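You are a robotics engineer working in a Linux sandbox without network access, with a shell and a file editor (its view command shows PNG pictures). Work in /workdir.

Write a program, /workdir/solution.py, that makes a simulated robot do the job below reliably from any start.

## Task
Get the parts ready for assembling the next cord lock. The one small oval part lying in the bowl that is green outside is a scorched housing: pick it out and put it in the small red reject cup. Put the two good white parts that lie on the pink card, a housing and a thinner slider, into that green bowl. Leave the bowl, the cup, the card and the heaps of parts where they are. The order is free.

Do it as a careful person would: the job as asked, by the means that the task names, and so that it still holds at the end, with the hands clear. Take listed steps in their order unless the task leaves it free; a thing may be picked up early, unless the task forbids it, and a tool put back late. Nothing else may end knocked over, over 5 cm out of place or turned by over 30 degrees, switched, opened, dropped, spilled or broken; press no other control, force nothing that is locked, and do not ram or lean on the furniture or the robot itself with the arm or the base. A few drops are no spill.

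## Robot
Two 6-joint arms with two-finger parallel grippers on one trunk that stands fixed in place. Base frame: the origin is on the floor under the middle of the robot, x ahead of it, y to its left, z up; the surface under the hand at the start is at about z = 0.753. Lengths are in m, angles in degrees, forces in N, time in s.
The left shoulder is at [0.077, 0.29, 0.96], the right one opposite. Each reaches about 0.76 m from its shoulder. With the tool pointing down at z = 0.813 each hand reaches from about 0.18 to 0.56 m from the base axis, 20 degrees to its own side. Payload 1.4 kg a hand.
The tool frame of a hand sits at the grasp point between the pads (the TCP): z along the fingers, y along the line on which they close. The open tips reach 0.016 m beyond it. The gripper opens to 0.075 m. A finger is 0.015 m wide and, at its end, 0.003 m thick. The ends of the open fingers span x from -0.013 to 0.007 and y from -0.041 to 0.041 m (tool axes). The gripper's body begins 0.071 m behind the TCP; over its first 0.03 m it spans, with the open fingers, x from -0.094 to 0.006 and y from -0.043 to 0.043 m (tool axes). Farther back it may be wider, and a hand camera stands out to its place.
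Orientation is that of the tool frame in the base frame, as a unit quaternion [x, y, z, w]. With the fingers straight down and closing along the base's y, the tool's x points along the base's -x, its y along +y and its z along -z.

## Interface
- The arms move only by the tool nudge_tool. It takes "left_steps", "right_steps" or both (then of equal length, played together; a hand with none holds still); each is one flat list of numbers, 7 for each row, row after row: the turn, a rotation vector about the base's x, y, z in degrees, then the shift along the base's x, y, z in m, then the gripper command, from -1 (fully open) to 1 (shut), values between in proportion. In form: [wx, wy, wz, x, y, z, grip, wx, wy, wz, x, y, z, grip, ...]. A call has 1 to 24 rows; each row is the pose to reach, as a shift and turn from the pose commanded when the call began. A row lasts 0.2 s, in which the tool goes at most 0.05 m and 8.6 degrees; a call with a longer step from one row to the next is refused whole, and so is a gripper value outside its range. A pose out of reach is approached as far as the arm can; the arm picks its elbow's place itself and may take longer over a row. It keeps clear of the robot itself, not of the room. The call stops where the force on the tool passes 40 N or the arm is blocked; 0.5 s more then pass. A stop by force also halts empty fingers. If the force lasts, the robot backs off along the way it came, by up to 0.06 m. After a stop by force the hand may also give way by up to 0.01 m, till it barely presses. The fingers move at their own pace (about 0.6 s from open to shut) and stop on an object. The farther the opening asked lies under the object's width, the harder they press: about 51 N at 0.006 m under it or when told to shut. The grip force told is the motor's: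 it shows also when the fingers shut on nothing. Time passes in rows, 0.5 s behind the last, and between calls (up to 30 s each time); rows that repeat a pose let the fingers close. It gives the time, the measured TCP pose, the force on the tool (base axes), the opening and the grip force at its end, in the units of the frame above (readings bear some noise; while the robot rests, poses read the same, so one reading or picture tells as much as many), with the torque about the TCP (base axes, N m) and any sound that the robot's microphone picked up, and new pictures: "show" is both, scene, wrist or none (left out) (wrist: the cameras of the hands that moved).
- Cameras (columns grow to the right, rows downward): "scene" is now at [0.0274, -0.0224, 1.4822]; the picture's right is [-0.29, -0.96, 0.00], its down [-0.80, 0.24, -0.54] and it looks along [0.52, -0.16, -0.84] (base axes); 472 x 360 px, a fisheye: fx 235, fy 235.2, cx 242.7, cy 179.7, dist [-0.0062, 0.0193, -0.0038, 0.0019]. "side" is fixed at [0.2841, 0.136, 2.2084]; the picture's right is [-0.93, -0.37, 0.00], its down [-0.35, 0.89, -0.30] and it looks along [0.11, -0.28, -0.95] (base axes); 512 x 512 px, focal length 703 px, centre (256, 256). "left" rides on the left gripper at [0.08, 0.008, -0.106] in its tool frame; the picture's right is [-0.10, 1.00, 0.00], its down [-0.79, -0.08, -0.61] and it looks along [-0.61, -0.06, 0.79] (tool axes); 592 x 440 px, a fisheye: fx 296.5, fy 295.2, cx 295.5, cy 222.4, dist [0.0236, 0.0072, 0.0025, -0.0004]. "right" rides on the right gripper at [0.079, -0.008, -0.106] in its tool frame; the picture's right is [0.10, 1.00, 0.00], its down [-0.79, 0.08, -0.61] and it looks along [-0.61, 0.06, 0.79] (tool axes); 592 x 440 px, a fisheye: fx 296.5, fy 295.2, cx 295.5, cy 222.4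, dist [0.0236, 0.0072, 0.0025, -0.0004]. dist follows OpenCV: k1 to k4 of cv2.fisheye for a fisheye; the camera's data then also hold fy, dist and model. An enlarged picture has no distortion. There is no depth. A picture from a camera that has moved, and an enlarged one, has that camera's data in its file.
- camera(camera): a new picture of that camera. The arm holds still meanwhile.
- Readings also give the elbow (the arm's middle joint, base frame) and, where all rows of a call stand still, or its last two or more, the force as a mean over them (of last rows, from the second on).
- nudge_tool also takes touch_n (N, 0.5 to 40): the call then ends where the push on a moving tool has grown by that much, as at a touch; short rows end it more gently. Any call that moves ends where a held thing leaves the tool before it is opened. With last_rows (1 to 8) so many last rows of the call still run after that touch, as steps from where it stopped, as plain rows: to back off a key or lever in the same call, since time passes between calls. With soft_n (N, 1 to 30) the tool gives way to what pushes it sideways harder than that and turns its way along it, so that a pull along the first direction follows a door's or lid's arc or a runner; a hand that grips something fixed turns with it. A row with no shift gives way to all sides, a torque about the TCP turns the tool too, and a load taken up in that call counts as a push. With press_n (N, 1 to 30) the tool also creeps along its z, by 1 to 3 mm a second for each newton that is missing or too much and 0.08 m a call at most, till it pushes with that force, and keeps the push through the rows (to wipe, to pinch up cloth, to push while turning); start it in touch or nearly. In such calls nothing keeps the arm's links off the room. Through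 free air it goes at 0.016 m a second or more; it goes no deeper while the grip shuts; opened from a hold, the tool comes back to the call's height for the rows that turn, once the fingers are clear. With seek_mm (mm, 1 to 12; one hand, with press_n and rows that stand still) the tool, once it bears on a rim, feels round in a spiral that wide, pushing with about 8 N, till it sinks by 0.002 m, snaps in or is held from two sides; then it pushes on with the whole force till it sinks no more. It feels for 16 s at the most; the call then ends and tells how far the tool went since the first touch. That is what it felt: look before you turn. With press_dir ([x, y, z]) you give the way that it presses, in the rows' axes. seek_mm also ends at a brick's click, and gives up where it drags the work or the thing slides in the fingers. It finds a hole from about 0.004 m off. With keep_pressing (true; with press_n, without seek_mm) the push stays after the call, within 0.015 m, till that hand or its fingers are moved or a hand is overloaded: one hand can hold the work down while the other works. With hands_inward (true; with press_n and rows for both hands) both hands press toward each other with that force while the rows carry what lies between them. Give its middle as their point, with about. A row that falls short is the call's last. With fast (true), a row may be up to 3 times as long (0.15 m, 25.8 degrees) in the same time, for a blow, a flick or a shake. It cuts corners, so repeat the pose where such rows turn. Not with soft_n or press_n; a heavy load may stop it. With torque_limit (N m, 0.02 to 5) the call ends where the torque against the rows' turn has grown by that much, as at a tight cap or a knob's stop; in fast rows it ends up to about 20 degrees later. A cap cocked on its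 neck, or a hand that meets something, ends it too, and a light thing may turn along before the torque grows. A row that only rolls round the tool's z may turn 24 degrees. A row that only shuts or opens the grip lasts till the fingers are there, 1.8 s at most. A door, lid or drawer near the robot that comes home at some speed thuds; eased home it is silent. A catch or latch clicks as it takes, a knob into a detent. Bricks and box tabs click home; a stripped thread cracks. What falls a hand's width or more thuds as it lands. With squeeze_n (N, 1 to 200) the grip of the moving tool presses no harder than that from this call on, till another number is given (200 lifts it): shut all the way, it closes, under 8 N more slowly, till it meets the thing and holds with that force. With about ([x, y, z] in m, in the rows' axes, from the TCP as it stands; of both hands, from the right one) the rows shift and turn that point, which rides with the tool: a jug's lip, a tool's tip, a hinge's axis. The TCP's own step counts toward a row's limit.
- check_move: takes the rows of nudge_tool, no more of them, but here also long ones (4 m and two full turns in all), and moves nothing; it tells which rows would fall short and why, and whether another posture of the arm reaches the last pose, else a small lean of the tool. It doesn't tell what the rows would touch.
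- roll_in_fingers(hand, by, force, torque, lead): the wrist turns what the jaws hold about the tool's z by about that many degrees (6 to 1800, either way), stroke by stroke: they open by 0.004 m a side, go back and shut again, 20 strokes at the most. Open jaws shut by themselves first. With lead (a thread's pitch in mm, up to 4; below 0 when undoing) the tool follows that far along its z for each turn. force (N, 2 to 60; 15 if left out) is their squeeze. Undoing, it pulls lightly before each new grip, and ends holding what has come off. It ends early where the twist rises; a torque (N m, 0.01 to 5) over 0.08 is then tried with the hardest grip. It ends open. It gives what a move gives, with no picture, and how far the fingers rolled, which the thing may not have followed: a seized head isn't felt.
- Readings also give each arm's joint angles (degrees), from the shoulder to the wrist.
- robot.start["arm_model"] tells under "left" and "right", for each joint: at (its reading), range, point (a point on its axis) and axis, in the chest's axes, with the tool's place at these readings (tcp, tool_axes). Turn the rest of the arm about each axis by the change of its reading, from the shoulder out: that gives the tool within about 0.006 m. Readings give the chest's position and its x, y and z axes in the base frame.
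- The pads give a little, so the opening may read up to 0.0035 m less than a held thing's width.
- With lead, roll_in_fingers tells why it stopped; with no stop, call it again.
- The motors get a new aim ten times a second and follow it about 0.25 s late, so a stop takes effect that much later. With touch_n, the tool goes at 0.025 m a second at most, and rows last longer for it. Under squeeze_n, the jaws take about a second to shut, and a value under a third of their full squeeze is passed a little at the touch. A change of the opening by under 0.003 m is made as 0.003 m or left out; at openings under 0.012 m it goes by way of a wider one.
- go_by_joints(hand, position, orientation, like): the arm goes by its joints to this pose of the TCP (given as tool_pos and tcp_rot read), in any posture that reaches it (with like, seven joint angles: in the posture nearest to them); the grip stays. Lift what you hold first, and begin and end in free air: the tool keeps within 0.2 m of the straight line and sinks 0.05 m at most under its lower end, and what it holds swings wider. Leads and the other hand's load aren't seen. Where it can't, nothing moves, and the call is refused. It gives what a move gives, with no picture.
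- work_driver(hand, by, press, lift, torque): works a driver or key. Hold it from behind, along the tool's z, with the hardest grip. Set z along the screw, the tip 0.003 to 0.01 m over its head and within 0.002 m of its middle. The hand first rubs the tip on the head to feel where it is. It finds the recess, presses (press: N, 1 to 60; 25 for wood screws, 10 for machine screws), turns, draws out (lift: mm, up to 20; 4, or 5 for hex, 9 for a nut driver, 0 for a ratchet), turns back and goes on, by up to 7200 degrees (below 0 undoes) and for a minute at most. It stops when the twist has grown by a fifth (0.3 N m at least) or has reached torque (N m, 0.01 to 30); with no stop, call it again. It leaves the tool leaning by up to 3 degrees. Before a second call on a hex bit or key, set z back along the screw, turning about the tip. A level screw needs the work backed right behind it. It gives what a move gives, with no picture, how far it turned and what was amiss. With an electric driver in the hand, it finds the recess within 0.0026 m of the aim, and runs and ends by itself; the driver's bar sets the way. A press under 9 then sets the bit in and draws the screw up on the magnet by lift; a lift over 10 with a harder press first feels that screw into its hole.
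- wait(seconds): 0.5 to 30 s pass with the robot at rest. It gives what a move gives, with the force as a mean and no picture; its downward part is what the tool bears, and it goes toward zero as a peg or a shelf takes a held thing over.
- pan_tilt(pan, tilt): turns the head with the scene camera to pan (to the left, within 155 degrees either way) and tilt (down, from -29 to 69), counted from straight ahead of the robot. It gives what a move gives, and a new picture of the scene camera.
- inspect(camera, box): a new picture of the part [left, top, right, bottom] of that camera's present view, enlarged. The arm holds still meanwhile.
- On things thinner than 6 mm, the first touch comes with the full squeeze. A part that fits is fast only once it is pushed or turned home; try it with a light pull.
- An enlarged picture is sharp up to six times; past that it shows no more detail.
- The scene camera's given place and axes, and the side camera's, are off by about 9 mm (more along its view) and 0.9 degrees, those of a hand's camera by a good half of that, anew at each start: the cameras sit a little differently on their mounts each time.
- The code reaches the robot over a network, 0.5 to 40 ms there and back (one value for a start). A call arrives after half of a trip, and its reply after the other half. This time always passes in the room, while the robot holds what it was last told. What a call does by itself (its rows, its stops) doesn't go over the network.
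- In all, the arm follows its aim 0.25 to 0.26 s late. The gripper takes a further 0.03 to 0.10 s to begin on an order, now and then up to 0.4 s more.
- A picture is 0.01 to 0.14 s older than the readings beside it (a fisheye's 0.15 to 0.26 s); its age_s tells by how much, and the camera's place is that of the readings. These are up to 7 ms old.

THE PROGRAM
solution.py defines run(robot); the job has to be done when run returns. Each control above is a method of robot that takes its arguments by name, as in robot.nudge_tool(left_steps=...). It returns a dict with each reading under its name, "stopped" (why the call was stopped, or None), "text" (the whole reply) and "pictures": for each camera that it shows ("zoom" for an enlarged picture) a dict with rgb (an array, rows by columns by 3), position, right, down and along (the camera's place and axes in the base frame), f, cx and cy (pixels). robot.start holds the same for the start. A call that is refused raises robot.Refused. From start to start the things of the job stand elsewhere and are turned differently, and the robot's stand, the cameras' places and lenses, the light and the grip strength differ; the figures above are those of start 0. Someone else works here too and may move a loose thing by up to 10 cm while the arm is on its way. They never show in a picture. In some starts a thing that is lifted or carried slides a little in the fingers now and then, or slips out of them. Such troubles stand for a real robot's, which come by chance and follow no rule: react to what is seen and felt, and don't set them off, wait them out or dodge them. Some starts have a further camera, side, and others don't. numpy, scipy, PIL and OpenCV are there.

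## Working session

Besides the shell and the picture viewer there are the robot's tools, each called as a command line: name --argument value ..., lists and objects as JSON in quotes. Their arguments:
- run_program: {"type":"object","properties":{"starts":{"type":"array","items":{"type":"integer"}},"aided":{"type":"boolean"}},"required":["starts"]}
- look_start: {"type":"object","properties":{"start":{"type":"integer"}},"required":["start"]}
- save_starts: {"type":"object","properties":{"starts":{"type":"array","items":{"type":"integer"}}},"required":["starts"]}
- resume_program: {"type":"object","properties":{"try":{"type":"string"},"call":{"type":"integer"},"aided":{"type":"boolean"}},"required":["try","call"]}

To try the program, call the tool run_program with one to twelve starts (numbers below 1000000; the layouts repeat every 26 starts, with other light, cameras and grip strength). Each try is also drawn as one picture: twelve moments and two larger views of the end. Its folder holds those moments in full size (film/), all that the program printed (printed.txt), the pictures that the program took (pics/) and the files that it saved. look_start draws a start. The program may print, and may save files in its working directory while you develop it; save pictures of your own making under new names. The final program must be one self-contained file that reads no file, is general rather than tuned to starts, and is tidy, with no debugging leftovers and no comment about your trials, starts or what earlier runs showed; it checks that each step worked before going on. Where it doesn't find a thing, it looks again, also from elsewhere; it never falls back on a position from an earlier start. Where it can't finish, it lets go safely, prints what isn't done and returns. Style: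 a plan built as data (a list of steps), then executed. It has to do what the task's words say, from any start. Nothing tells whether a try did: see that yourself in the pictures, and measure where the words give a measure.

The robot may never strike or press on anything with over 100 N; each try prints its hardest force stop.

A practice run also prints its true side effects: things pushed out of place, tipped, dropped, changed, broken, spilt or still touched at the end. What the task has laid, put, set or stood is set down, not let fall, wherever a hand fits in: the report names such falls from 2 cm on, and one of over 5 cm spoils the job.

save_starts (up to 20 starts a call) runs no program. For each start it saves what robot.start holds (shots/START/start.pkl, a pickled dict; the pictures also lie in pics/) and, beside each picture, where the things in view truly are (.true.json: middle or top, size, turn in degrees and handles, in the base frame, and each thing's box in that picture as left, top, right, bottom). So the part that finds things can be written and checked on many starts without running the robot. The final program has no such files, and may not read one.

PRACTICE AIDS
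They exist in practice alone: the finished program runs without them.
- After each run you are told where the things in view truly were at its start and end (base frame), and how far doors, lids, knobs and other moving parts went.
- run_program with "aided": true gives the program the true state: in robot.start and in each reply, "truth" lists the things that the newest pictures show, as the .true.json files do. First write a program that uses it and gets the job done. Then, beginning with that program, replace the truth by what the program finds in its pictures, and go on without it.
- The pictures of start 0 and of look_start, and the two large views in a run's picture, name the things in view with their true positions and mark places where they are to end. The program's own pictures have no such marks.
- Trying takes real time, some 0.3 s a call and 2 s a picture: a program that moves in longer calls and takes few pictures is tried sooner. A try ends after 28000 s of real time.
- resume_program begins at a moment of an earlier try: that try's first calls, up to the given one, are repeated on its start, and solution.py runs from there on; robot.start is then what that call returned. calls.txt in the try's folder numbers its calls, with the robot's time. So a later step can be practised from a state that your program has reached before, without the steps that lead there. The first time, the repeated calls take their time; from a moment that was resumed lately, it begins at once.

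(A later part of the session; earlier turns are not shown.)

```bash
cd /workdir && wc -l src/* && cat dev/build.sh && cat src/e_job.py
```

```text
  199 src/a_head.py
  287 src/b_vision.py
  184 src/c_parts.py
  410 src/d_arm.py
  448 src/e_job.py
 1528 total
#!/bin/bash
# build.sh [dev]
cd /workdir
python - "$1" <<'P'
import glob,sys
s='\n\n\n'.join(open(f).read().strip('\n') for f in sorted(glob.glob('src/*.py')))+'\n'
if sys.argv[1]=='dev': s+=open('dev/devlog.py').read()
open('solution.py','w').write(s); compile(s,'solution.py','exec'); print(s.count('\n'),'lines')
P
# ---------------------------------------------------------------- the job

OVERLOOKS = ((0.43, -0.05), (0.33, -0.30), (0.40, 0.25), (0.62, -0.15))     # together they cover the arms' reach
TRIES = 8
LOW = 0.02          # height of the fingertips over the ground for the last look before they touch
STRAY = 0.16        # farthest that a part may be from where it was last known


class GiveUp(Exception):
    """A step can't be done."""


class Job:
    """What is known of the table, and the skills that the plan's steps call."""

    def __init__(self, robot):
        self.robot = robot
        self.arms = [Arm(robot, side) for side in ("right", "left")]
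        self.places, self.spots, self.neighbours = {}, {}, []
        self.cloth = np.zeros(3)
        self.load, self.failed = None, []
        self.taken, self.fallen, self.placed = set(), set(), set()
        self.contents = {vessel: [] for vessel in VESSELS}      # spots that count from the vessel's middle

    # ---- looking

    def overlook(self, wanted):
        """Find landmarks with the head camera, and with the hands' where it shows too little."""
        for arm in self.arms:
            arm.park()
        missing, head = set(wanted), self.robot.start["pictures"]["scene"]["position"]
        for xy in map(np.array, OVERLOOKS):
            pan, tilt = np.arctan2(xy[1], xy[0]), np.arctan2(head[2] - TABLE, distance(xy, head))
            reply = self.robot.pan_tilt(pan=float(pan / DEG), tilt=float(min(tilt / DEG, 68)))
            box = frame(View(reply["pictures"]["scene"]), at_level(circle(xy, 0.3, 12), TABLE))
            view = View(self.robot.inspect(camera="scene", box=box)["pictures"]["zoom"]).balance(xy)
            places = find_landmarks(view, {}, xy, np.array([0.2 * DEG, 0.2 * DEG, 0.002]))[1]
            self.places.update({thing: places[thing] for thing in missing & set(places)})
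            missing -= set(places)
            if not missing:
                return
        for xy in map(np.array, OVERLOOKS):
            self.go_look(xy, xy, height=0.2)
            missing -= set(self.look(forget=missing))
            if not missing:
                return
        raise GiveUp("not found: " + ", ".join(thing.name for thing in missing))

    def look(self, forget=()):
        """Level the working arm on a picture of its camera; gives the landmarks that it shows."""
        arm = self.arm
        view = arm.view(self.robot.camera(camera=arm.side)["pictures"][arm.side]).balance(arm.position)
        doubt = np.array([1.2 * DEG, 1.2 * DEG, 0.005] if arm.levelled else [3 * DEG, 3 * DEG, 0.01])
        known = {thing: place for thing, place in self.places.items() if thing not in forget}
        error, places = find_landmarks(view, known, arm.position, doubt)
        if places:
            arm.correct(error)
        self.places.update(places)
        self.cloth = view.cloth
        return places

    def close_view(self, xy, reach, level):
        view = self.arm.zoom(at_level(circle(xy, reach + 0.025, 12), level))
        if view:
            view.cloth = self.cloth
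        return view

    def parts_near(self, xy, reach, level):
        view = self.close_view(xy, reach, level)
        return find_parts(view, self.places, xy, reach, level) if view else []

    def track(self, spot):
        """Measure a part again from close by; it keeps its spot where the fingers or a rim hide it."""
        view = self.close_view(spot.xy, 0.012, spot.level)
        return view and track_part(view, spot, 0.012) or spot

    def take_over(self, arm):
        for other in self.arms:
            if other is not arm:
                other.park()
        self.arm = arm

    def go_look(self, xy, then, swing=0, height=0.125):
        """Bring a camera over a place, with the arm that is best placed for it and for what follows."""
        offers = [(*lookout(arm, xy, swing, height), arm) for arm in ([self.arm] if self.load else self.arms)]
        cost, pose, arm = min(offers, key=lambda offer: offer[0] + min(lookout(offer[2], then)[0], 20)
                              + 1.5 * (offer[2] is not self.arm))
        if np.isfinite(cost):
            self.take_over(arm)
            arm.travel(pose)

    def visit(self, thing, then):
        """Look at a landmark from above, following it if it has been moved."""
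        for swing in (0, 60, -60, None, 0):
            if swing is None:
                self.overlook([thing])
                continue
            for _ in range(3):
                expected = self.places[thing][:2]
                self.go_look(expected, then, swing)
                if thing not in self.look():
                    break
                if distance(self.places[thing], expected) < 0.035:
                    return
        raise GiveUp(f"the {thing.name} can't be seen from near")

    def floor_of(self, thing, part=None):
        """The middle of a vessel's floor, or of the card, as a spot."""
        if thing is CARD:
            return Spot(part, self.places[thing][:2], 0.0, GROUND)
        return Spot(part, self.places[thing][:2], 0.0, TABLE + thing.floor, thing)

    def named(self, spot):
        """A spot whose housing is told by what has been moved so far, where that is surer than its looks."""
        if spot.part is HOUSING and spot.vessel is BOWL and not self.placed and HOUSING not in self.taken:
            return replace(spot, part=SCORCHED)
        if spot.part is SCORCHED and spot.vessel is not CUP and SCORCHED in self.placed:
            return replace(spot, part=HOUSING)
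        return spot

    def pick_out(self, part, xy, reach, level):
        """The part's spot, if the working arm's camera shows it near a place."""
        spots = [self.named(spot) for spot in self.parts_near(xy, reach, level)]
        for spot in spots:
            self.spots.setdefault(spot.part, spot)
        found = min((spot for spot in spots if spot.part == part), key=lambda spot: distance(spot.xy, xy), default=None)
        if found:
            self.spots[part] = found
            self.neighbours = [spot for spot in self.neighbours if distance(spot.xy, xy) > reach]
            self.neighbours += [spot for spot in spots if spot is not found]
        return found

    def locate(self, part, source, target):
        """Seek a part where it was last known, then all round that place and from other sides."""
        if not {source, target} <= set(self.places):
            raise GiveUp("its places aren't found")
        last, then = self.spots.get(part), self.places[target]
        home = last.vessel if last else source
        self.neighbours = []
        if last and distance(last.xy, self.arm.position) < 0.05 and self.arm.tip_height < HOVER + 0.03:
            self.look()
            found = self.pick_out(part, last.xy, 0.05, last.level)
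            if found:
                return found
        if home:
            self.visit(home, then)
            last = self.floor_of(home)
            found = self.pick_out(part, last.xy, 0.06 if home is CARD else 0.035, last.level)
            if found:
                return found
        for swing, height in ((0, 0.14), (70, 0.17), (-70, 0.17), (0, 0.22)):
            self.go_look(last.xy, then, swing, height)
            self.look()
            for xy in (last.xy, *circle(last.xy, STRAY - 0.06, 6)):
                found = self.pick_out(part, xy, 0.06, GROUND)
                if found:
                    return found
            for vessel in VESSELS:
                if swing == 0 and distance(self.places[vessel], last.xy) < STRAY + vessel.radius:
                    self.visit(vessel, then)
                    found = self.pick_out(part, self.places[vessel][:2], 0.035, TABLE + vessel.floor)
                    if found:
                        return found
        raise GiveUp(f"the {part.name} can't be seen")

    def sight(self, spot, reach):
        """Measure a part again from where the hand is now."""
        found = self.pick_out(spot.part, spot.xy, reach, spot.level)
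        if not found:
            raise Mishap(f"the {spot.part.name} isn't seen where it lay")
        return found

    def calibrate(self):
        """Find how the hand camera sits from where it sees the fingertips against the white bowl."""
        arm = self.arm
        arm.open(0.032)
        for swing in (0, 45, -45):
            cost, pose = lookout(arm, self.places[BOWL], swing)
            if arm.calibrated or not np.isfinite(cost):
                continue
            if not arm.levelled:
                arm.travel(pose)
                self.look()
            spot = self.floor_of(BOWL)
            stance = best_stance(arm, replace(spot, level=HOVER), free_options(arm, spot.xy, 0.032, swing=swing), {})
            if stance is None:
                continue
            ahead = 0.025 - (HOVER - TABLE - BOWL.height) * np.tan(32 * DEG + stance.lean)
            arm.travel(stance.pose(spot.xy + ahead * heading(stance.yaw), HOVER))
            arm.calibrate()

    # ---- handling

    def choose(self, arm, spot, options, others, load=None):
        """The best stance at a spot; yaws that have failed there count as dearer."""
        failed = [stance.yaw for stance, xy in self.failed if stance.arm is arm and distance(xy, spot.xy) < 0.04]
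        options = [(yaw, lean, opening, cost + 1.5 * sum(np.cos(yaw - other) > 0.8 for other in failed))
                   for yaw, lean, opening, cost in options]
        return best_stance(arm, spot, options, self.places, others, load)

    @contextmanager
    def attempt(self, stance, spot):
        """Counts a stance as failed unless the block runs through."""
        self.failed.append((stance, spot.xy))
        yield
        self.failed.pop()

    def plan_release(self, load, spot, others=(), present=None):
        """The best stance for laying a load down, turning no more than needed from the present one."""
        arm, yaw = load.grasp.arm, (present or load.grasp).yaw
        options = free_options(arm, spot.xy, round(load.width + 0.008, 3), load.grasp.lean)
        options = [(*option, cost + np.sqrt(abs(np.sin((option[0] - yaw) / 2)))) for *option, cost in options]
        return self.choose(arm, spot, options, others, load)

    def plan_grasp(self, spot, target, arms):
        """The cheapest grasp, counting in how well that arm then reaches the target."""
        offers = []
        for arm in arms:
            grasp = self.choose(arm, spot, grasp_options(spot), self.neighbours)
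            if grasp:
                release = self.plan_release(Load(spot, grasp), self.floor_of(target))
                offers.append((grasp.cost + (release.cost if release else 50) + 0.7 * (arm is not self.arm), grasp))
        if not offers:
            raise Mishap(f"no hand gets at the {spot.part.name}")
        return min(offers, key=lambda offer: offer[0])[1]

    def approach(self, spot, target):
        """Bring the best hand over a part; gives the part's spot as seen from there, and the grasp."""
        grasp = self.plan_grasp(spot, target, self.arms)
        arm = grasp.arm
        self.take_over(arm)
        if not arm.calibrated:
            self.calibrate()
        if not arm.levelled:
            arm.travel(lookout(arm, spot.xy)[1])
            self.look()
        for reach in (0.05, 0.035):
            with self.attempt(grasp, spot):
                arm.open(grasp.opening)
                arm.travel(grasp.pose(spot.xy, HOVER))
                self.look()
                aim, yaw, spot = spot.xy, grasp.yaw, self.sight(spot, reach)
            grasp = self.plan_grasp(spot, target, [arm])
            if distance(spot.xy, aim) < 0.012 and np.cos(grasp.yaw - yaw) > 0.97:
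                break
        arm.open(grasp.opening)
        arm.travel(grasp.pose(spot.xy, HOVER))
        return spot, grasp

    def close_in(self, spot, grasp, leeway):
        """Close the fingers step by step while the part is seen between them; gives its spot, and if it is held."""
        arm, width = self.arm, Load(spot, grasp).width
        spot = self.track(spot)
        if any(np.abs(grasp.miss(spot)) > (leeway + 0.0015, (grasp.opening - width) / 2 - 0.0015)):
            return spot, False
        arm.open(width + 0.002)
        spot = self.track(spot)
        if abs(grasp.miss(spot)[0]) > leeway:
            return spot, False
        arm.shut(width)
        if abs(arm.opening + PADS_GIVE - width) > 0.0007:
            raise Mishap(f"the fingers don't have the {spot.part.name} by its sides")
        spot = self.track(spot)
        return spot, abs(grasp.miss(spot)[0]) < 1.2 * leeway

    def pinch(self, spot, grasp):
        """Set the fingers on the ground beside a part, aiming anew till they have it by its middle."""
        arm = self.arm
        arm.settle(grasp.pose(spot.xy, spot.stop + LOW), 0.005)
        spot = self.track(spot)
        aim, hold = spot.xy, spot.level + spot.part.height - spot.stop
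        leeway = np.interp(grasp.lean, PINCH_LEANS, PINCH_LEEWAY) + (0.001 if hold > 0.0025 else 0.0)
        for landing in range(10):
            arm.touch_down(grasp.pose(aim, spot.stop))
            arm.feel_ground(spot.stop)
            spot, held = self.close_in(spot, grasp, leeway * max(1, landing / 6))
            if held:
                return Load(spot, grasp)
            if abs(spot.yaw - grasp.yaw - Load(spot, grasp).angle) > 16 * DEG:
                raise Mishap(f"the {spot.part.name} has turned")
            aim = aim + spin(grasp.miss(spot), grasp.yaw) * (0.55 if landing else 0.85)
            arm.open(grasp.opening)
            arm.lift(spot.stop + LOW)
        raise Mishap(f"the fingers don't get beside the {spot.part.name}")

    def too_flat(self, spot):
        """On the bare cloth a thin part lies so low that closing fingertips would ride up on it and jam."""
        card = self.places[CARD]
        beyond = np.abs(spin(spot.xy - card[:2], -card[2])) - np.array([CARD.length, CARD.width]) / 2
        return not spot.vessel and beyond.max() > 0 and TABLE + spot.part.height < CLOTH + 0.001

    def pick_up(self, spot, target):
        spot, grasp = self.approach(spot, target)
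        if self.too_flat(spot):
            self.visit(CARD, spot.xy)
            if self.too_flat(spot):
                raise GiveUp(f"the {spot.part.name} lies on the bare cloth, too flat to be pinched safely")
            raise Mishap(f"the {CARD.name} isn't where it was")
        with self.attempt(grasp, spot):
            self.load = self.pinch(spot, grasp)
            self.taken.add(spot.part)
            self.arm.lift()
            self.check_hold()

    def check_hold(self):
        if not self.arm.holding:
            raise Mishap(f"the {self.load.spot.part.name} has left the fingers")

    def set_down(self, stance, spot):
        """From over a spot, lower the load till it touches, and let go."""
        arm, part = self.arm, self.load.spot.part
        arm.settle(stance.pose(spot.xy, spot.stop + LOW), 0.004)
        self.check_hold()
        arm.touch_down(stance.pose(spot.xy, spot.stop))
        laid_down = replace(spot, part=part, xy=spot.xy + stance.offset, yaw=stance.yaw + self.load.angle)
        self.spots[part], self.load = laid_down, None
        self.fallen.discard(part)
        arm.open(stance.opening)
        arm.lift()

    def look_into(self, vessel):
        """Measure a vessel's place, following it if it has been moved, and what lies in it unless that is hidden."""
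        if vessel not in self.look():
            self.visit(vessel, self.places[vessel])
        floor = self.floor_of(vessel)
        seen = [spot.moved(-floor.xy) for spot in self.parts_near(floor.xy, 0.028, floor.level)]
        self.contents[vessel] = max(seen, self.contents[vessel], key=len)

    def put_in(self, vessel):
        """Lay the load on a free part of a vessel's floor, or else where the other hand can fetch it."""
        arm, stance = self.arm, None
        for looks in range(5):
            floor = self.floor_of(vessel)
            others = [spot.moved(floor.xy) for spot in self.contents[vessel]]
            stance = self.plan_release(self.load, floor, others, stance)
            if stance is None:
                return self.lay_aside()
            with self.attempt(stance, floor):
                shift, twist = arm.miss(stance.pose(floor.xy, HOVER))
                if looks and np.linalg.norm(shift) < 0.03 and np.linalg.norm(twist) < 12 * DEG:
                    arm.settle(stance.pose(floor.xy, TABLE + vessel.height + 0.008), 0.003)
                    return self.set_down(stance, floor)
                arm.travel(stance.pose(floor.xy, HOVER), 0.01)
            self.check_hold()
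            self.look_into(vessel)
        raise Mishap(f"the {vessel.name} isn't where it was")

    def lay_aside(self):
        """Lay the load on a free stretch of the card, or else back where it was taken."""
        self.visit(CARD, self.places[CARD])
        card = self.places[CARD]
        others = self.parts_near(card[:2], 0.06, GROUND)
        spots = [Spot(None, card[:2] + along * heading(card[2]), 0.0, GROUND) for along in (0.0, -0.04, 0.04)]
        for spot in [spot for spot in spots if all(other.gap(spot.xy) > 0.02 for other in others)] + [self.load.spot]:
            stance = self.plan_release(self.load, spot, others)
            if stance:
                self.arm.travel(stance.pose(spot.xy, HOVER))
                return self.set_down(stance, spot)
        raise Mishap("there is no place to lay it down")

    def recover(self):
        """After a mishap: note where a lost part fell, and get the hand clear."""
        arm = self.arm
        arm.rest()
        if self.load and not arm.holding:
            part = self.load.spot.part
            self.spots[part], self.load = Spot(part, arm.position[:2], 0.0, GROUND), None
            if arm.tip_height > TABLE + BOWL.floor + LOW:
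                self.fallen.add(part)
        if not self.load and arm.opening < 0.03:
            arm.open(max(arm.opening + 0.006, 0.028))
        arm.lift()

    # ---- the plan's steps

    def survey(self):
        self.overlook(LANDMARKS)

    def bring(self, part, source, target):
        """See to it that a part lies in the target vessel; it is done when it has been seen there.

        A good part that has fallen in is taken up again and set down."""
        for _ in range(8):
            if self.load:
                self.put_in(target)
                continue
            spot = self.locate(part, source, target)
            if spot.vessel is target:
                middle = self.places[target][:2]
                self.contents[target] = [other.moved(-middle) for other in self.neighbours if other.vessel is target]
                if part.scorched or part not in self.fallen:
                    self.contents[target].append(spot.moved(-middle))
                    self.placed.add(part)
                    self.failed.clear()
                    return
            self.pick_up(spot, target)
        raise GiveUp("it doesn't stay there")

    def withdraw(self):
        if self.load:
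            self.lay_aside()
        for arm in self.arms:
            arm.park()


@dataclass(frozen=True)
class Step:
    words: str
    action: object
    things: tuple = ()


PLAN = [
    Step("find the bowl, the cup and the card", Job.survey),
    Step("put the scorched housing in the red cup", Job.bring, (SCORCHED, BOWL, CUP)),
    Step("put the good housing in the green bowl", Job.bring, (HOUSING, CARD, BOWL)),
    Step("put the slider in the green bowl", Job.bring, (SLIDER, CARD, BOWL)),
    Step("see that the good housing is still in the bowl", Job.bring, (HOUSING, CARD, BOWL)),
]
WITHDRAW = Step("let go and take the hands away", Job.withdraw)


def carry_out(job, step):
    """Do a step, taking it up again after a mishap; gives None, or why it isn't done."""
    reason = None
    for _ in range(TRIES):
        try:
            if reason:
                job.recover()
            step.action(job, *step.things)
            return None
        except (Mishap, job.robot.Refused) as mishap:
            reason = str(mishap)
            print(f"Looking again: {reason}.")
        except GiveUp as obstacle:
            return str(obstacle)
    return reason


def run(robot):
    job, undone = Job(robot), []
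    for step in PLAN + [WITHDRAW]:
        reason = carry_out(job, step)
        if reason:
            undone.append(f"{step.words} ({reason})")
            carry_out(job, WITHDRAW)
    print("Not done: " + "; ".join(undone) if undone else "Done.")
```

```bash
cd /workdir && cat src/a_head.py src/d_arm.py
```

```text
"""Get the parts ready for the next cord lock.

The scorched housing goes from the green bowl into the red cup; the good housing and the
slider go from the pink card into the bowl.  The arms' readings are off by millimetres and
degrees, so every picture of a hand camera is levelled on the rims and the card's edges, and
the parts are measured in it against the fingertips.  Lengths are in m, angles in radians.
"""
import copy
import re
from contextlib import contextmanager
from dataclasses import dataclass, replace
from functools import cache
from itertools import product

import cv2
import numpy as np
from scipy.ndimage import map_coordinates, uniform_filter1d
from scipy.optimize import least_squares, minimize
from scipy.spatial.transform import Rotation

DEG = np.pi / 180
UP = np.array([0.0, 0.0, 1.0])
TABLE = 0.75
GROUND = TABLE + 0.001      # what a part lies on outside the vessels
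CLOTH = TABLE + 0.0033      # where the cloth stops a fingertip


# ---------------------------------------------------------------- the things of the job

@dataclass(frozen=True)
class Vessel:
    """A round vessel, white inside.  Heights count from the table."""
    name: str
    radius: float          # of the white inside, at the rim
    height: float
    floor: float
    floor_radius: float
    wall: tuple            # middle line of the wall as (radius, height) points
    hue: tuple             # direction of the outside's colour in (red, blue) tone
    berth: float           # how far aside of the middle a part is laid, to leave room for another


@dataclass(frozen=True)
class Card:
    name: str
    length: float
    width: float
    height: float


@dataclass(frozen=True)
class Part:
    """A flat oval part with two cord holes."""
    name: str
    length: float
    width: float
    height: float
    roundness: tuple       # of its two long sides: 1 for an ellipse, less for squarer corners
    bevel: float           # radius of its rounded upper and lower edges
    hole_shift: float      # of the holes, toward the first of these sides
    cuts: tuple            # dark slots in its face, as x from and to, y from and to
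    notched: bool = False  # one long side has a gap, into which a fingertip's corner would sink
    scorched: bool = False


BOWL = Vessel("green bowl", 0.0614, 0.050, 0.008, 0.026,
              ((0.028, 0.006), (0.046, 0.022), (0.061, 0.048)), (-0.7, -0.7), 0.0135)
CUP = Vessel("red cup", 0.0381, 0.0365, 0.007, 0.031,
             ((0.035, 0.002), (0.037, 0.034)), (1.0, 0.0), 0.0)
CARD = Card("pink card", 0.1267, 0.076, 0.001)
HOUSING = Part("good housing", 0.0257, 0.0169, 0.0063, (0.78, 0.83), 0.0013, -0.0007,
               ((-0.0022, -0.0012, -0.0027, 0.0013), (0.0012, 0.0022, -0.0027, 0.0013)))
SCORCHED = replace(HOUSING, name="scorched housing", scorched=True)
SLIDER = Part("slider", 0.0226, 0.014, 0.004, (0.84, 0.62), 0.0005, 0.0009,
              ((-0.0017, 0.0017, 0.001, 0.007),), notched=True)
REJECT = replace(SLIDER, name="earlier reject")
VESSELS = (BOWL, CUP)
LANDMARKS = (BOWL, CUP, CARD)
HOLE_RADIUS, HOLE_OFFSET, HOLE_DEPTH = 0.0024, 0.0056, 0.0003


@dataclass(frozen=True)
class Spot:
    """Where a part lies: its middle, the direction of its length and what it lies on."""
    part: Part
    xy: np.ndarray
    yaw: float
    level: float
    vessel: Vessel = None
    score: float = 0.0

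    @property
    def stop(self):
        """The height at which a fingertip meets the ground here."""
        return max(self.level, CLOTH)

    def moved(self, shift):
        return replace(self, xy=self.xy + shift)

    def gap(self, points):
        """How far plane points lie outside the part."""
        along, across = np.moveaxis(spin(points - self.xy, -self.yaw), -1, 0)
        straight = (self.part.length - self.part.width) / 2
        return np.hypot(np.maximum(np.abs(along) - straight, 0), across) - self.part.width / 2


# ---------------------------------------------------------------- geometry

def turn(vector):
    return Rotation.from_rotvec(vector).as_matrix()


def turn_vector(matrix):
    return Rotation.from_matrix(matrix).as_rotvec()


def heading(angle):
    return np.stack([np.cos(angle), np.sin(angle)], axis=-1)


def spin(points, angle):
    """Plane points turned about the origin."""
    c, s = np.cos(angle), np.sin(angle)
    return np.asarray(points) @ np.array([[c, s], [-s, c]])


def at_level(xy, z):
    xy = np.asarray(xy, float)
    return np.concatenate([xy, np.full(xy.shape[:-1] + (1,), z)], axis=-1)


def circle(middle, radius, count):
    return np.asarray(middle)[:2] + radius * heading(np.linspace(0, 2 * np.pi, count, endpoint=False))


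def distance(a, b):
    return float(np.linalg.norm(np.asarray(a)[:2] - np.asarray(b)[:2]))


def unit(vectors):
    return vectors / (np.linalg.norm(vectors, axis=-1, keepdims=True) + 1e-12)


def oval(part, count=48, inset=0.0):
    """Outline of a part, its length along x."""
    ring = heading(np.linspace(0, 2 * np.pi, count, endpoint=False))
    power = np.where(ring[:, 1:] > 0, *part.roundness)
    return np.sign(ring) * np.abs(ring) ** power * (np.array([part.length, part.width]) / 2 - inset)


def outline(thing, place):
    """Points on a vessel's rim or the card's edge at place (x, y, yaw), with inward normals."""
    if isinstance(thing, Vessel):
        inward = -heading(np.linspace(0, 2 * np.pi, int(thing.radius * 1300), endpoint=False))
        points = -inward * thing.radius
    else:
        half = np.array([thing.length, thing.width]) / 2
        points, inward = [], []
        for normal in np.array([(1, 0), (-1, 0), (0, 1), (0, -1)]):
            edge = half * np.abs(normal[::-1])
            for share in np.linspace(-0.94, 0.94, int(edge.max() * 500)):
                points.append(-normal * half + share * edge)
                inward.append(normal)
        points, inward = spin(points, place[2]), spin(inward, place[2])
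    return at_level(points + place[:2], TABLE + thing.height), at_level(inward, 0.0)


# ---------------------------------------------------------------- the gripper's shape (tool frame)

HEEL = np.array([0.007, 0.0, 0.016])        # the fingertip's corner on the camera's side
TOE = np.array([-0.005, 0.0, 0.016])        # and its other one
FINGER = np.array([(0.016, -0.005, 0.003), (-0.016, -0.032, 0.008),
                   (-0.040, -0.054, 0.020), (-0.060, -0.090, 0.030)])   # z, far x, thickness
APEX = np.array([0.0057, 0.0012, 0.0152])   # what the hand camera sees as a finger's point


def finger_points(opening, side, depths):
    """Points on the two faces of one finger at the given tool z."""
    far, thick = (np.interp(-depths, -FINGER[:, 0], FINGER[:, i]) for i in (1, 2))
    return np.array([(x, side * (opening / 2 + y), z)
                     for z, far_x, t in zip(depths, far, thick)
                     for x in np.linspace(far_x, HEEL[0], 6) for y in (0.0, t)])


def box_points(low, high, count=5):
    axes = [np.linspace(a, b, count) for a, b in zip(low, high)]
    return np.stack(np.meshgrid(*axes), axis=-1).reshape(-1, 3)


BODY = box_points((-0.094, -0.050, -0.105), (0.006, 0.050, -0.062))
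CAMERA_POD = box_points((0.060, -0.026, -0.130), (0.104, 0.026, -0.094), 4)


@cache
def hand_points(opening):
    depths = np.arange(FINGER[0, 0], FINGER[-1, 0], -0.004)
    return np.vstack([finger_points(opening, side, depths) for side in (-1, 1)] + [BODY, CAMERA_POD])


# ---------------------------------------------------------------- the arms

HOVER = TABLE + BOWL.height + 0.03      # fingertips at this height pass over the vessels
WIDEST = 0.075
SQUEEZE = 3.0       # N, to hold a part: a hard pinch on its upper edge squeezes it out
SHOVE = 25.0        # N, to slide the fingertips over the ground
TOUCH = 5.0         # N upward, more than the joints' friction makes
STEP = 0.006        # of the way down to the ground
PADS_GIVE = 0.0004
PACES = {False: (0.035, 6 * DEG), True: (0.02, 5 * DEG)}     # longest row, by whether a part is held
FOLDED = 154        # degrees at the elbow, where the wrist meets the shoulder


class Mishap(Exception):
    """A step didn't work; looking again and repeating it may help."""


def shortfall(value, wanted, scale):
    """A cost that grows as a value falls under the wanted one."""
    return (np.maximum(wanted - value, 0) / scale) ** 2


class Chain:
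    """An arm's joints, worked out for many postures at once."""

    def __init__(self, start, side):
        model, chest = start["arm_model"][side], np.transpose(start["chest axes"])
        self.used = np.linalg.norm(model["axis"], axis=1) > 0.5
        self.home = np.array(model["at"])[self.used] * DEG
        self.limits = np.array(model["range"])[self.used].T * DEG
        self.points = np.array(model["point"])[self.used] @ chest.T + start["chest position"]
        self.axes = unit(np.array(model["axis"])[self.used] @ chest.T)
        self.tcp = chest @ model["tcp"] + start["chest position"]
        self.tool = Rotation.from_matrix(chest @ np.transpose(model["tool_axes"])).as_matrix()

    def forward(self, joints):
        """The tool's positions and rotations, and a point and the direction of each joint's axis."""
        rotation, shift, points, axes = np.tile(np.eye(3), (len(joints), 1, 1)), 0.0, [], []
        for point, axis, angles in zip(self.points, self.axes, (joints - self.home).T):
            points.append(rotation @ point + shift)
            axes.append(rotation @ axis)
            rotation = rotation @ turn(np.outer(angles, axis))
            shift = points[-1] - rotation @ point
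        return rotation @ self.tcp + shift, rotation @ self.tool, np.stack(points, 1), np.stack(axes, 1)

    def solve(self, positions, rotations):
        """Joint angles for the poses, and whether they reach them."""
        joints = np.tile(self.home, (len(positions), 1))
        for _ in range(30):
            position, rotation, points, axes = self.forward(joints)
            miss = np.hstack([positions - position, 0.2 * turn_vector(rotations @ rotation.swapaxes(1, 2))])
            effect = np.concatenate([np.cross(axes, position[:, None] - points), 0.2 * axes], axis=2)
            step = np.linalg.solve(effect @ effect.swapaxes(1, 2) + 1e-4 * np.eye(6), effect @ miss[..., None])[..., 0]
            joints = np.clip(joints + step / np.maximum(np.abs(step).max(axis=1, keepdims=True) / 0.4, 1), *self.limits)
        return joints, np.linalg.norm(miss, axis=1) < 0.001

    def strain(self, positions, rotations):
        """A cost for poses near a joint's stop or the stretched or folded arm; infinite for those beyond."""
        joints, reached = self.solve(positions, rotations)
        room = np.minimum(joints - self.limits[0], self.limits[1] - joints).min(axis=1) / DEG
        bend = joints[:, 2] / DEG
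        cost = shortfall(room, 15, 8) + shortfall(bend, 42, 15) + shortfall(FOLDED - bend, 12, 6)
        return np.where(reached & (room > 4) & (bend > 14) & (bend < FOLDED), cost, np.inf)


class Arm:
    """One arm.  Its poses are its readings, corrected by what its camera has shown of the table."""

    def __init__(self, robot, side):
        self.robot, self.side = robot, side
        self.chain = Chain(robot.start, side)
        self.tilt, self.shift = np.eye(3), np.zeros(3)
        self.mount = np.zeros(3)            # shift of the camera, in the tool frame
        self.levelled = self.calibrated = self.parked = False
        self.grip = -1.0
        self.reply = robot.start
        self.eye = View(robot.start["pictures"][side])      # the camera, in the tool frame
        self.eye.position = (self.eye.position - self.position) @ self.rotation
        self.eye.axes = self.rotation.T @ self.eye.axes

    def reading(self, name):
        return np.array(self.reply[f"{self.side}_{name}"], float)

    @property
    def position(self):
        return self.reading("tool_pos") + self.shift

    @property
    def rotation(self):
        return self.tilt @ Rotation.from_quat(self.reading("tcp_rot")).as_matrix()

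    @property
    def opening(self):
        return float(self.reading("opening"))

    @property
    def holding(self):
        return self.grip == 1.0 and self.opening > 0.0015

    @property
    def tip_height(self):
        upward = self.rotation[2]
        return self.position[2] + min(HEEL @ upward, TOE @ upward) - abs(upward[1]) * self.opening / 2

    def as_read(self, positions, rotations):
        return positions - self.shift, self.tilt.T @ rotations

    def correct(self, error):
        self.tilt = turn([error[0], error[1], 0.0]) @ self.tilt
        self.shift = self.shift + error[2] * UP
        self.levelled = True

    def feel_ground(self, level):
        """The fingertips touch this level: that tells their height and, seen steeply, their way from the camera."""
        ray = unit(self.rotation @ (APEX - self.eye.position - self.mount))
        rise = np.clip(level - self.tip_height, -0.006, 0.006)
        step = ray * ray[2] * rise / (ray[2] ** 2 + 0.45)
        self.shift, self.mount = self.shift + np.append(step[:2], rise), self.mount - step @ self.rotation

    def view(self, picture):
        """A picture of this hand's camera, placed as the hand is, with the gripper masked."""
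        view, position, rotation = View(picture), self.position, self.rotation
        view.position = position + self.tilt @ (view.position - self.reading("tool_pos")) + rotation @ self.mount
        view.axes, view.pivot = self.tilt @ view.axes, position
        margin = int(view.focal[0] * (0.008 if self.calibrated else 0.035))
        for side, depths in product((-1, 1), (FINGER[:2, 0], FINGER[1:, 0])):
            view.hide(finger_points(self.opening, side, depths) @ rotation.T + position, margin)
        view.hide(BODY @ rotation.T + position, 3 * margin)
        return view

    def zoom(self, points):
        """An enlarged view of these points; None if they are out of sight."""
        box = frame(self.eye, (points - self.position) @ self.rotation - self.mount)
        return box and self.view(self.robot.inspect(camera=self.side, box=box)["pictures"]["zoom"])

    def calibrate(self):
        """Shift the camera's mount so that the fingertips, seen against white, are where they belong."""
        rotation = self.rotation
        tips = np.array([APEX * (1, side, 1) + (0, side * self.opening / 2, 0) for side in (-1, 1)])
        tips = tips @ rotation.T + self.position
        view = self.zoom(np.vstack([tips + 0.02 * axis for axis in (*rotation.T, *-rotation.T)]))
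        pixels = [find_apex(view, tip, tip - 0.01 * rotation[:, 2]) for tip in tips]
        if any(pixel is None for pixel in pixels):
            return
        per_metre = view.focal[0] / np.linalg.norm(tips[0] - view.position)
        fit = least_squares(lambda shift: np.append((view.project(tips - rotation @ shift) - pixels) / per_metre / 0.0004,
                                                    shift / 0.004), np.zeros(3), x_scale=0.001)
        if fit.cost < 8:
            self.mount, self.calibrated = fit.x, True

    def row(self, shift, rotation):
        return [float(value) for value in (*turn_vector(rotation) / DEG, *shift, self.grip)]

    def play(self, shifts, turns, **options):
        """Go through shifts and turns that count from the pose as it is now."""
        self.parked = False
        shift, rotation = np.zeros(3), np.eye(3)
        for first in range(0, len(shifts), 22):
            rows = [self.row(shifts[i] - shift, turns[i] @ rotation.T) for i in range(len(shifts))[first:first + 22]]
            self.reply = self.robot.nudge_tool(**{f"{self.side}_steps": sum(rows + rows[-1:] * 2, [])}, **options)
            if self.reply["stopped"]:
                raise Mishap(f"the {self.side} arm stopped: {self.reply['stopped']}")
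            shift, rotation = shifts[first + len(rows) - 1], turns[first + len(rows) - 1]

    def nudge(self, shift, twist=(0.0, 0.0, 0.0), pace=0.015, **options):
        longest, widest = PACES[self.holding]
        count = int(max(np.linalg.norm(shift) / min(pace, longest), np.linalg.norm(twist) / widest)) + 1
        shares = np.arange(1, count + 1)[:, None] / count
        self.play(shares * shift, turn(shares * twist), **options)

    def miss(self, pose):
        return pose[0] - self.position, turn_vector(pose[1] @ self.rotation.T)

    def settle(self, pose, tolerance):
        """Go straight to a pose, and on by what is missing while friction holds the arm back."""
        for _ in range(6):
            shift, twist = self.miss(pose)
            if np.linalg.norm(shift * (1, 1, 0.5)) < tolerance and np.linalg.norm(twist) < 2 * DEG + 5 * tolerance:
                return
            self.nudge(shift, twist)
        if np.linalg.norm(self.miss(pose)[0]) > 0.012:
            raise Mishap(f"the {self.side} arm doesn't get to its place")

    def lift(self, height=HOVER):
        for _ in range(4):
            if self.tip_height < height - 0.006:
                self.nudge(UP * 1.25 * (height + 0.004 - self.tip_height), pace=0.012)

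    def way_to(self, pose, count):
        """Shifts and turns that swing the joints evenly to a pose, without sinking on the way."""
        start = self.reading("joint angles")[self.chain.used] * DEG
        goal = self.chain.solve(*self.as_read(pose[0][None], pose[1][None]))[0][0]
        positions, rotations = self.chain.forward(np.linspace(start, goal, count))[:2]
        positions[:, 2] = np.maximum(positions[:, 2], np.linspace(*positions[[0, -1], 2], count))
        return positions - positions[0], rotations @ rotations[0].T

    def crowding(self, pose):
        """Ask the robot how its own body hems in the way down to a pose: a cost, infinite if it bars it."""
        shifts, turns = self.way_to((pose[0] + 0.08 * UP, pose[1]), 7)
        rows = [self.row(*step) for step in zip(shifts, turns)]
        inward = 0.012 * unit(self.chain.points[0, :2] - pose[0][:2])
        for aside in (np.zeros(2), *(spin(inward, angle * DEG) for angle in (-50, 0, 50))):
            rows += [self.row(shifts[-1] + at_level(aside, -depth), turns[-1]) for depth in (0.0, 0.03, 0.06, 0.09)]
        short = self.robot.check_move(**{f"{self.side}_steps": sum(rows, [])}).get(f"{self.side} hand would fall short")
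        if not short or "the other arm" in short:
            return 0.0
        return 6.0 if int(re.search(r"\d+", short)[0]) > len(shifts) + 4 else np.inf

    def travel(self, pose, tolerance=0.005):
        """Rise clear, then go to a pose at an even pace."""
        self.lift()
        shift, twist = self.miss(pose)
        if np.linalg.norm(shift) > 0.03 or np.linalg.norm(twist) > 10 * DEG:
            shifts, turns = self.way_to(pose, 201)
            turned = np.linalg.norm(turn_vector(turns[1:] @ turns[:-1].swapaxes(1, 2)), axis=1)
            moved = np.linalg.norm(np.diff(shifts, axis=0), axis=1)
            rows = np.cumsum((np.column_stack([moved, turned]) / PACES[self.holding]).max(axis=1))
            marks = 1 + np.searchsorted(rows, np.linspace(0, rows[-1], int(rows[-1]) + 2)[1:])
            self.play(shifts[marks], turns[marks])
        self.settle(pose, tolerance)

    def dip(self, depth):
        """Lower the hand from the shoulder, which gives most; that doesn't push the fingers along the ground."""
        reach = self.position - self.chain.points[1]
        twist = unit(np.cross(UP, reach)) * depth / np.linalg.norm(reach[:2])
        self.nudge(np.cross(twist, reach), twist, pace=0.004)

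    def touch_down(self, pose):
        """Step down toward a pose, keeping over it, till the ground holds the hand up; then ease off.

        Empty fingers are set down firmly, a held part only just."""
        pressed = 0.0
        for _ in range(20):
            (shift, twist), before = self.miss(pose), self.position[2]
            if self.holding and shift[2] > (-0.004 if pressed else -0.001):
                break
            if shift[2] < -0.003 and not pressed:
                self.nudge(np.append(shift[:2], -STEP), twist, pace=0.004)
            else:
                self.dip(STEP)
            sunk = max(before - self.position[2], 0.0)
            pressed = pressed + STEP - sunk if sunk < 0.4 * STEP else 0.0
            if pressed > (0.007 if self.reading("contact_force")[2] > TOUCH else 0.04):
                break
        self.nudge(UP * 0.005, pace=0.004)
        if abs(self.miss(pose)[0][2]) > 0.012:
            raise Mishap(f"the {self.side} hand meets the ground at a wrong height")

    def open(self, width):
        grip = 1 - 2 * width / WIDEST
        if grip != self.grip:
            self.grip = grip
            self.nudge(np.zeros(3), squeeze_n=SHOVE)

    def shut(self, width):
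        """Close lightly on a thing of that width, easing off the ground while it holds the fingertips back."""
        self.grip = 1.0
        for ease in (0.0, 0.003, 0.003, 0.003):
            self.nudge(UP * ease, squeeze_n=SQUEEZE)
            if self.opening < width:
                return

    def rest(self):
        self.reply = self.robot.wait(seconds=1.5)

    def park(self):
        """Go up and to this arm's own side, out of the other's way and the head camera's view."""
        if not self.parked:
            self.travel(tool_poses(np.array([0.25, 0.42 * np.sign(self.chain.points[0, 1]), 1.01]), 0.0, 0.0))
            self.parked = True


# ---------------------------------------------------------------- choosing how to hold the hand

LEANS = np.arange(0, 46, 5) * DEG
# Leaning fingers reach the ground with their heel only.  By lean: how far ahead of the heel
# a thin part is best pinched, and by how much that may be missed.
PINCH_LEANS = np.array([0, 5, 10, 15, 20]) * DEG
PINCH_AHEAD = (0.0050, 0.0025, 0.0010, 0.0005, 0.0003)
PINCH_LEEWAY = (0.0028, 0.0024, 0.0018, 0.0015, 0.0013)


def tool_poses(point, yaw, lean):
    """Poses that pinch at a point on the ground, the fingers leaning forward along the yaw."""
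    rotation = Rotation.from_euler("ZY", np.stack([yaw, np.negative(lean)], axis=-1)).as_matrix() * (-1, 1, -1)
    ahead = heading(yaw) * np.interp(lean, PINCH_LEANS, PINCH_AHEAD)[..., None]
    return point - rotation @ HEEL - at_level(ahead, 0.0), rotation


@dataclass(frozen=True)
class Stance:
    """How a hand stands at a spot, with its fingers opened so far."""
    arm: Arm
    yaw: float
    lean: float
    opening: float
    offset: np.ndarray
    cost: float

    def pose(self, xy, z):
        return tool_poses(at_level(xy[:2] + self.offset, z), self.yaw, self.lean)

    def miss(self, spot):
        """How far a spot lies ahead and aside of where the hand would pinch it now."""
        return spin(self.arm.miss(self.pose(spot.xy, spot.stop))[0][:2], -self.yaw)


@dataclass(frozen=True)
class Load:
    """A part in the fingers: where and how it was taken."""
    spot: Spot
    grasp: Stance

    @property
    def angle(self):
        """Between the part's length and the hand's yaw, once the fingers have squared it."""
        return round((self.spot.yaw - self.grasp.yaw) / (np.pi / 2)) * np.pi / 2

    @property
    def width(self):
        return self.spot.part.width if abs(np.cos(self.angle)) > 0.5 else self.spot.part.length


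def wall_gap(points, inside, places):
    """For each set of points, its least gap to the vessels; it dips into the one named, if any."""
    height, gap = points[..., 2] - TABLE, np.ones(points.shape[:-1])
    for vessel in (vessel for vessel in VESSELS if vessel in places):
        radius = np.linalg.norm(points[..., :2] - places[vessel][:2], axis=-1)
        radii, heights = np.transpose(vessel.wall)
        aside = np.interp(height, heights, radii) - radius if vessel is inside else radius - vessel.radius
        gap = np.minimum(gap, np.maximum(height - vessel.height, aside - 0.002))
    return gap.min(axis=-1)


def part_gap(points, others):
    """For each set of points, its least gap to the parts at these spots."""
    gap = np.ones(points.shape[:-1])
    for other in others:
        gap = np.minimum(gap, np.maximum(points[..., 2] - other.level - other.part.height, other.gap(points[..., :2])))
    return gap.min(axis=-1)


def best_stance(arm, spot, options, places, others=(), load=None):
    """The cheapest of the options (yaw, lean, opening, cost) at a spot, or None.

    With a load, the stance also gets the offset from the spot at which there is most room."""
    yaws, leans, openings, costs = np.transpose(options)
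    point = at_level(spot.xy, spot.stop)
    positions, rotations = tool_poses(point, yaws, leans)
    costs = costs + np.maximum(*(arm.chain.strain(*arm.as_read(positions + rise * UP, rotations))
                                 for rise in (0.0, HOVER - spot.stop)))
    berths, berth_costs, best, least = np.zeros((1, 2)), 0.0, None, np.inf
    brush = 0.001 if load else 0.006        # empty fingers may slide down the foot of a wall
    if load and spot.vessel:
        berths = np.array(list(product(np.linspace(-0.015, 0.015, 7), np.linspace(-0.018, 0.018, 9))))
        berth_costs = (berths[:, 0] / 0.025) ** 2 + ((np.abs(berths[:, 1]) - spot.vessel.berth) / 0.01) ** 2
    for i in np.argsort(costs):
        if costs[i] >= least:
            break
        points = hand_points(openings[i]) @ rotations[i].T + positions[i]
        offsets = at_level(spin(berths, yaws[i] + (load.angle if load else 0.0)), 0.0)[:, None]
        walls, parts = wall_gap(points + offsets, spot.vessel, places), part_gap(points + offsets, others)
        if load:
            rim = point + at_level(spin(oval(load.spot.part, 16), yaws[i] + load.angle), 0.0) + offsets
            walls = np.minimum(walls, wall_gap(rim, spot.vessel, places) + 0.002)
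            parts = np.minimum(parts, part_gap(rim, others) - 0.005)
        camera = positions[i] + rotations[i] @ arm.eye.position + 0.01 * UP
        sight = wall_gap(np.linspace(point + FACE * UP, camera, 40), spot.vessel, places)
        total = (costs[i] + berth_costs + np.where(walls < -brush, np.inf, shortfall(walls, 0.005, 0.002))
                 + shortfall(np.maximum(parts, -0.007), 0.004, 0.003)
                 + np.clip(1 - sight / 0.008, 0, 2) * (0.5 if load else 3.0))
        stance = Stance(arm, yaws[i], leans[i], openings[i], offsets[total.argmin(), 0, :2], total.min())
        if stance.cost < least:
            stance = replace(stance, cost=stance.cost + arm.crowding(stance.pose(spot.xy, spot.stop)))
        if stance.cost < least:
            best, least = stance, stance.cost
    return best


def grasp_options(spot):
    """Ways to take a part: best with upright fingers, across its width or, if notched, by its ends."""
    options = []
    for quarter, skew, lean in product(range(4), (-12, -6, 0, 6, 12), LEANS):
        yaw, by_ends = spot.yaw + (quarter * 90 + skew) * DEG, quarter % 2
        opening = (spot.part.length if by_ends else spot.part.width) + (0.013 if spot.vessel or by_ends else 0.02)
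        cost = (lean / (20 * DEG)) ** 2 + (skew / (6 if by_ends else 12)) ** 2
        if spot.part.notched:
            cost += 0.0 if by_ends else 3.0 + lean / (2 * DEG)
        else:
            cost += 1.5 if by_ends else 0.0
        options.append((yaw, lean, opening, cost))
    return options


def free_options(arm, xy, opening, lean=0.0, swing=0):
    """Ways to hold the hand at any yaw; best is that lean, and that swing (degrees) from straight out."""
    outward = np.arctan2(*(xy[:2] - arm.chain.points[0, :2])[::-1])
    return [(outward + angle * DEG, each, opening,
             ((each - lean) / (20 * DEG)) ** 2 + ((angle - swing) / (30 if swing else 80)) ** 2)
            for angle, each in product(range(-90, 91, 15), (-10 * DEG, -5 * DEG, *LEANS))]


def lookout(arm, xy, swing=0, height=0.125):
    """The cost of a pose that points at a place on the table from that height, and the pose."""
    yaws, leans, _, costs = np.transpose(free_options(arm, xy, 0.0, swing=swing))
    positions, rotations = tool_poses(at_level(xy[:2], TABLE), yaws, leans)
    positions = positions - rotations[:, :, 2] * (height / np.cos(leans))[:, None]
    costs = costs + arm.chain.strain(*arm.as_read(positions, rotations))
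    best = costs.argmin()
    return costs[best], (positions[best], rotations[best])
```

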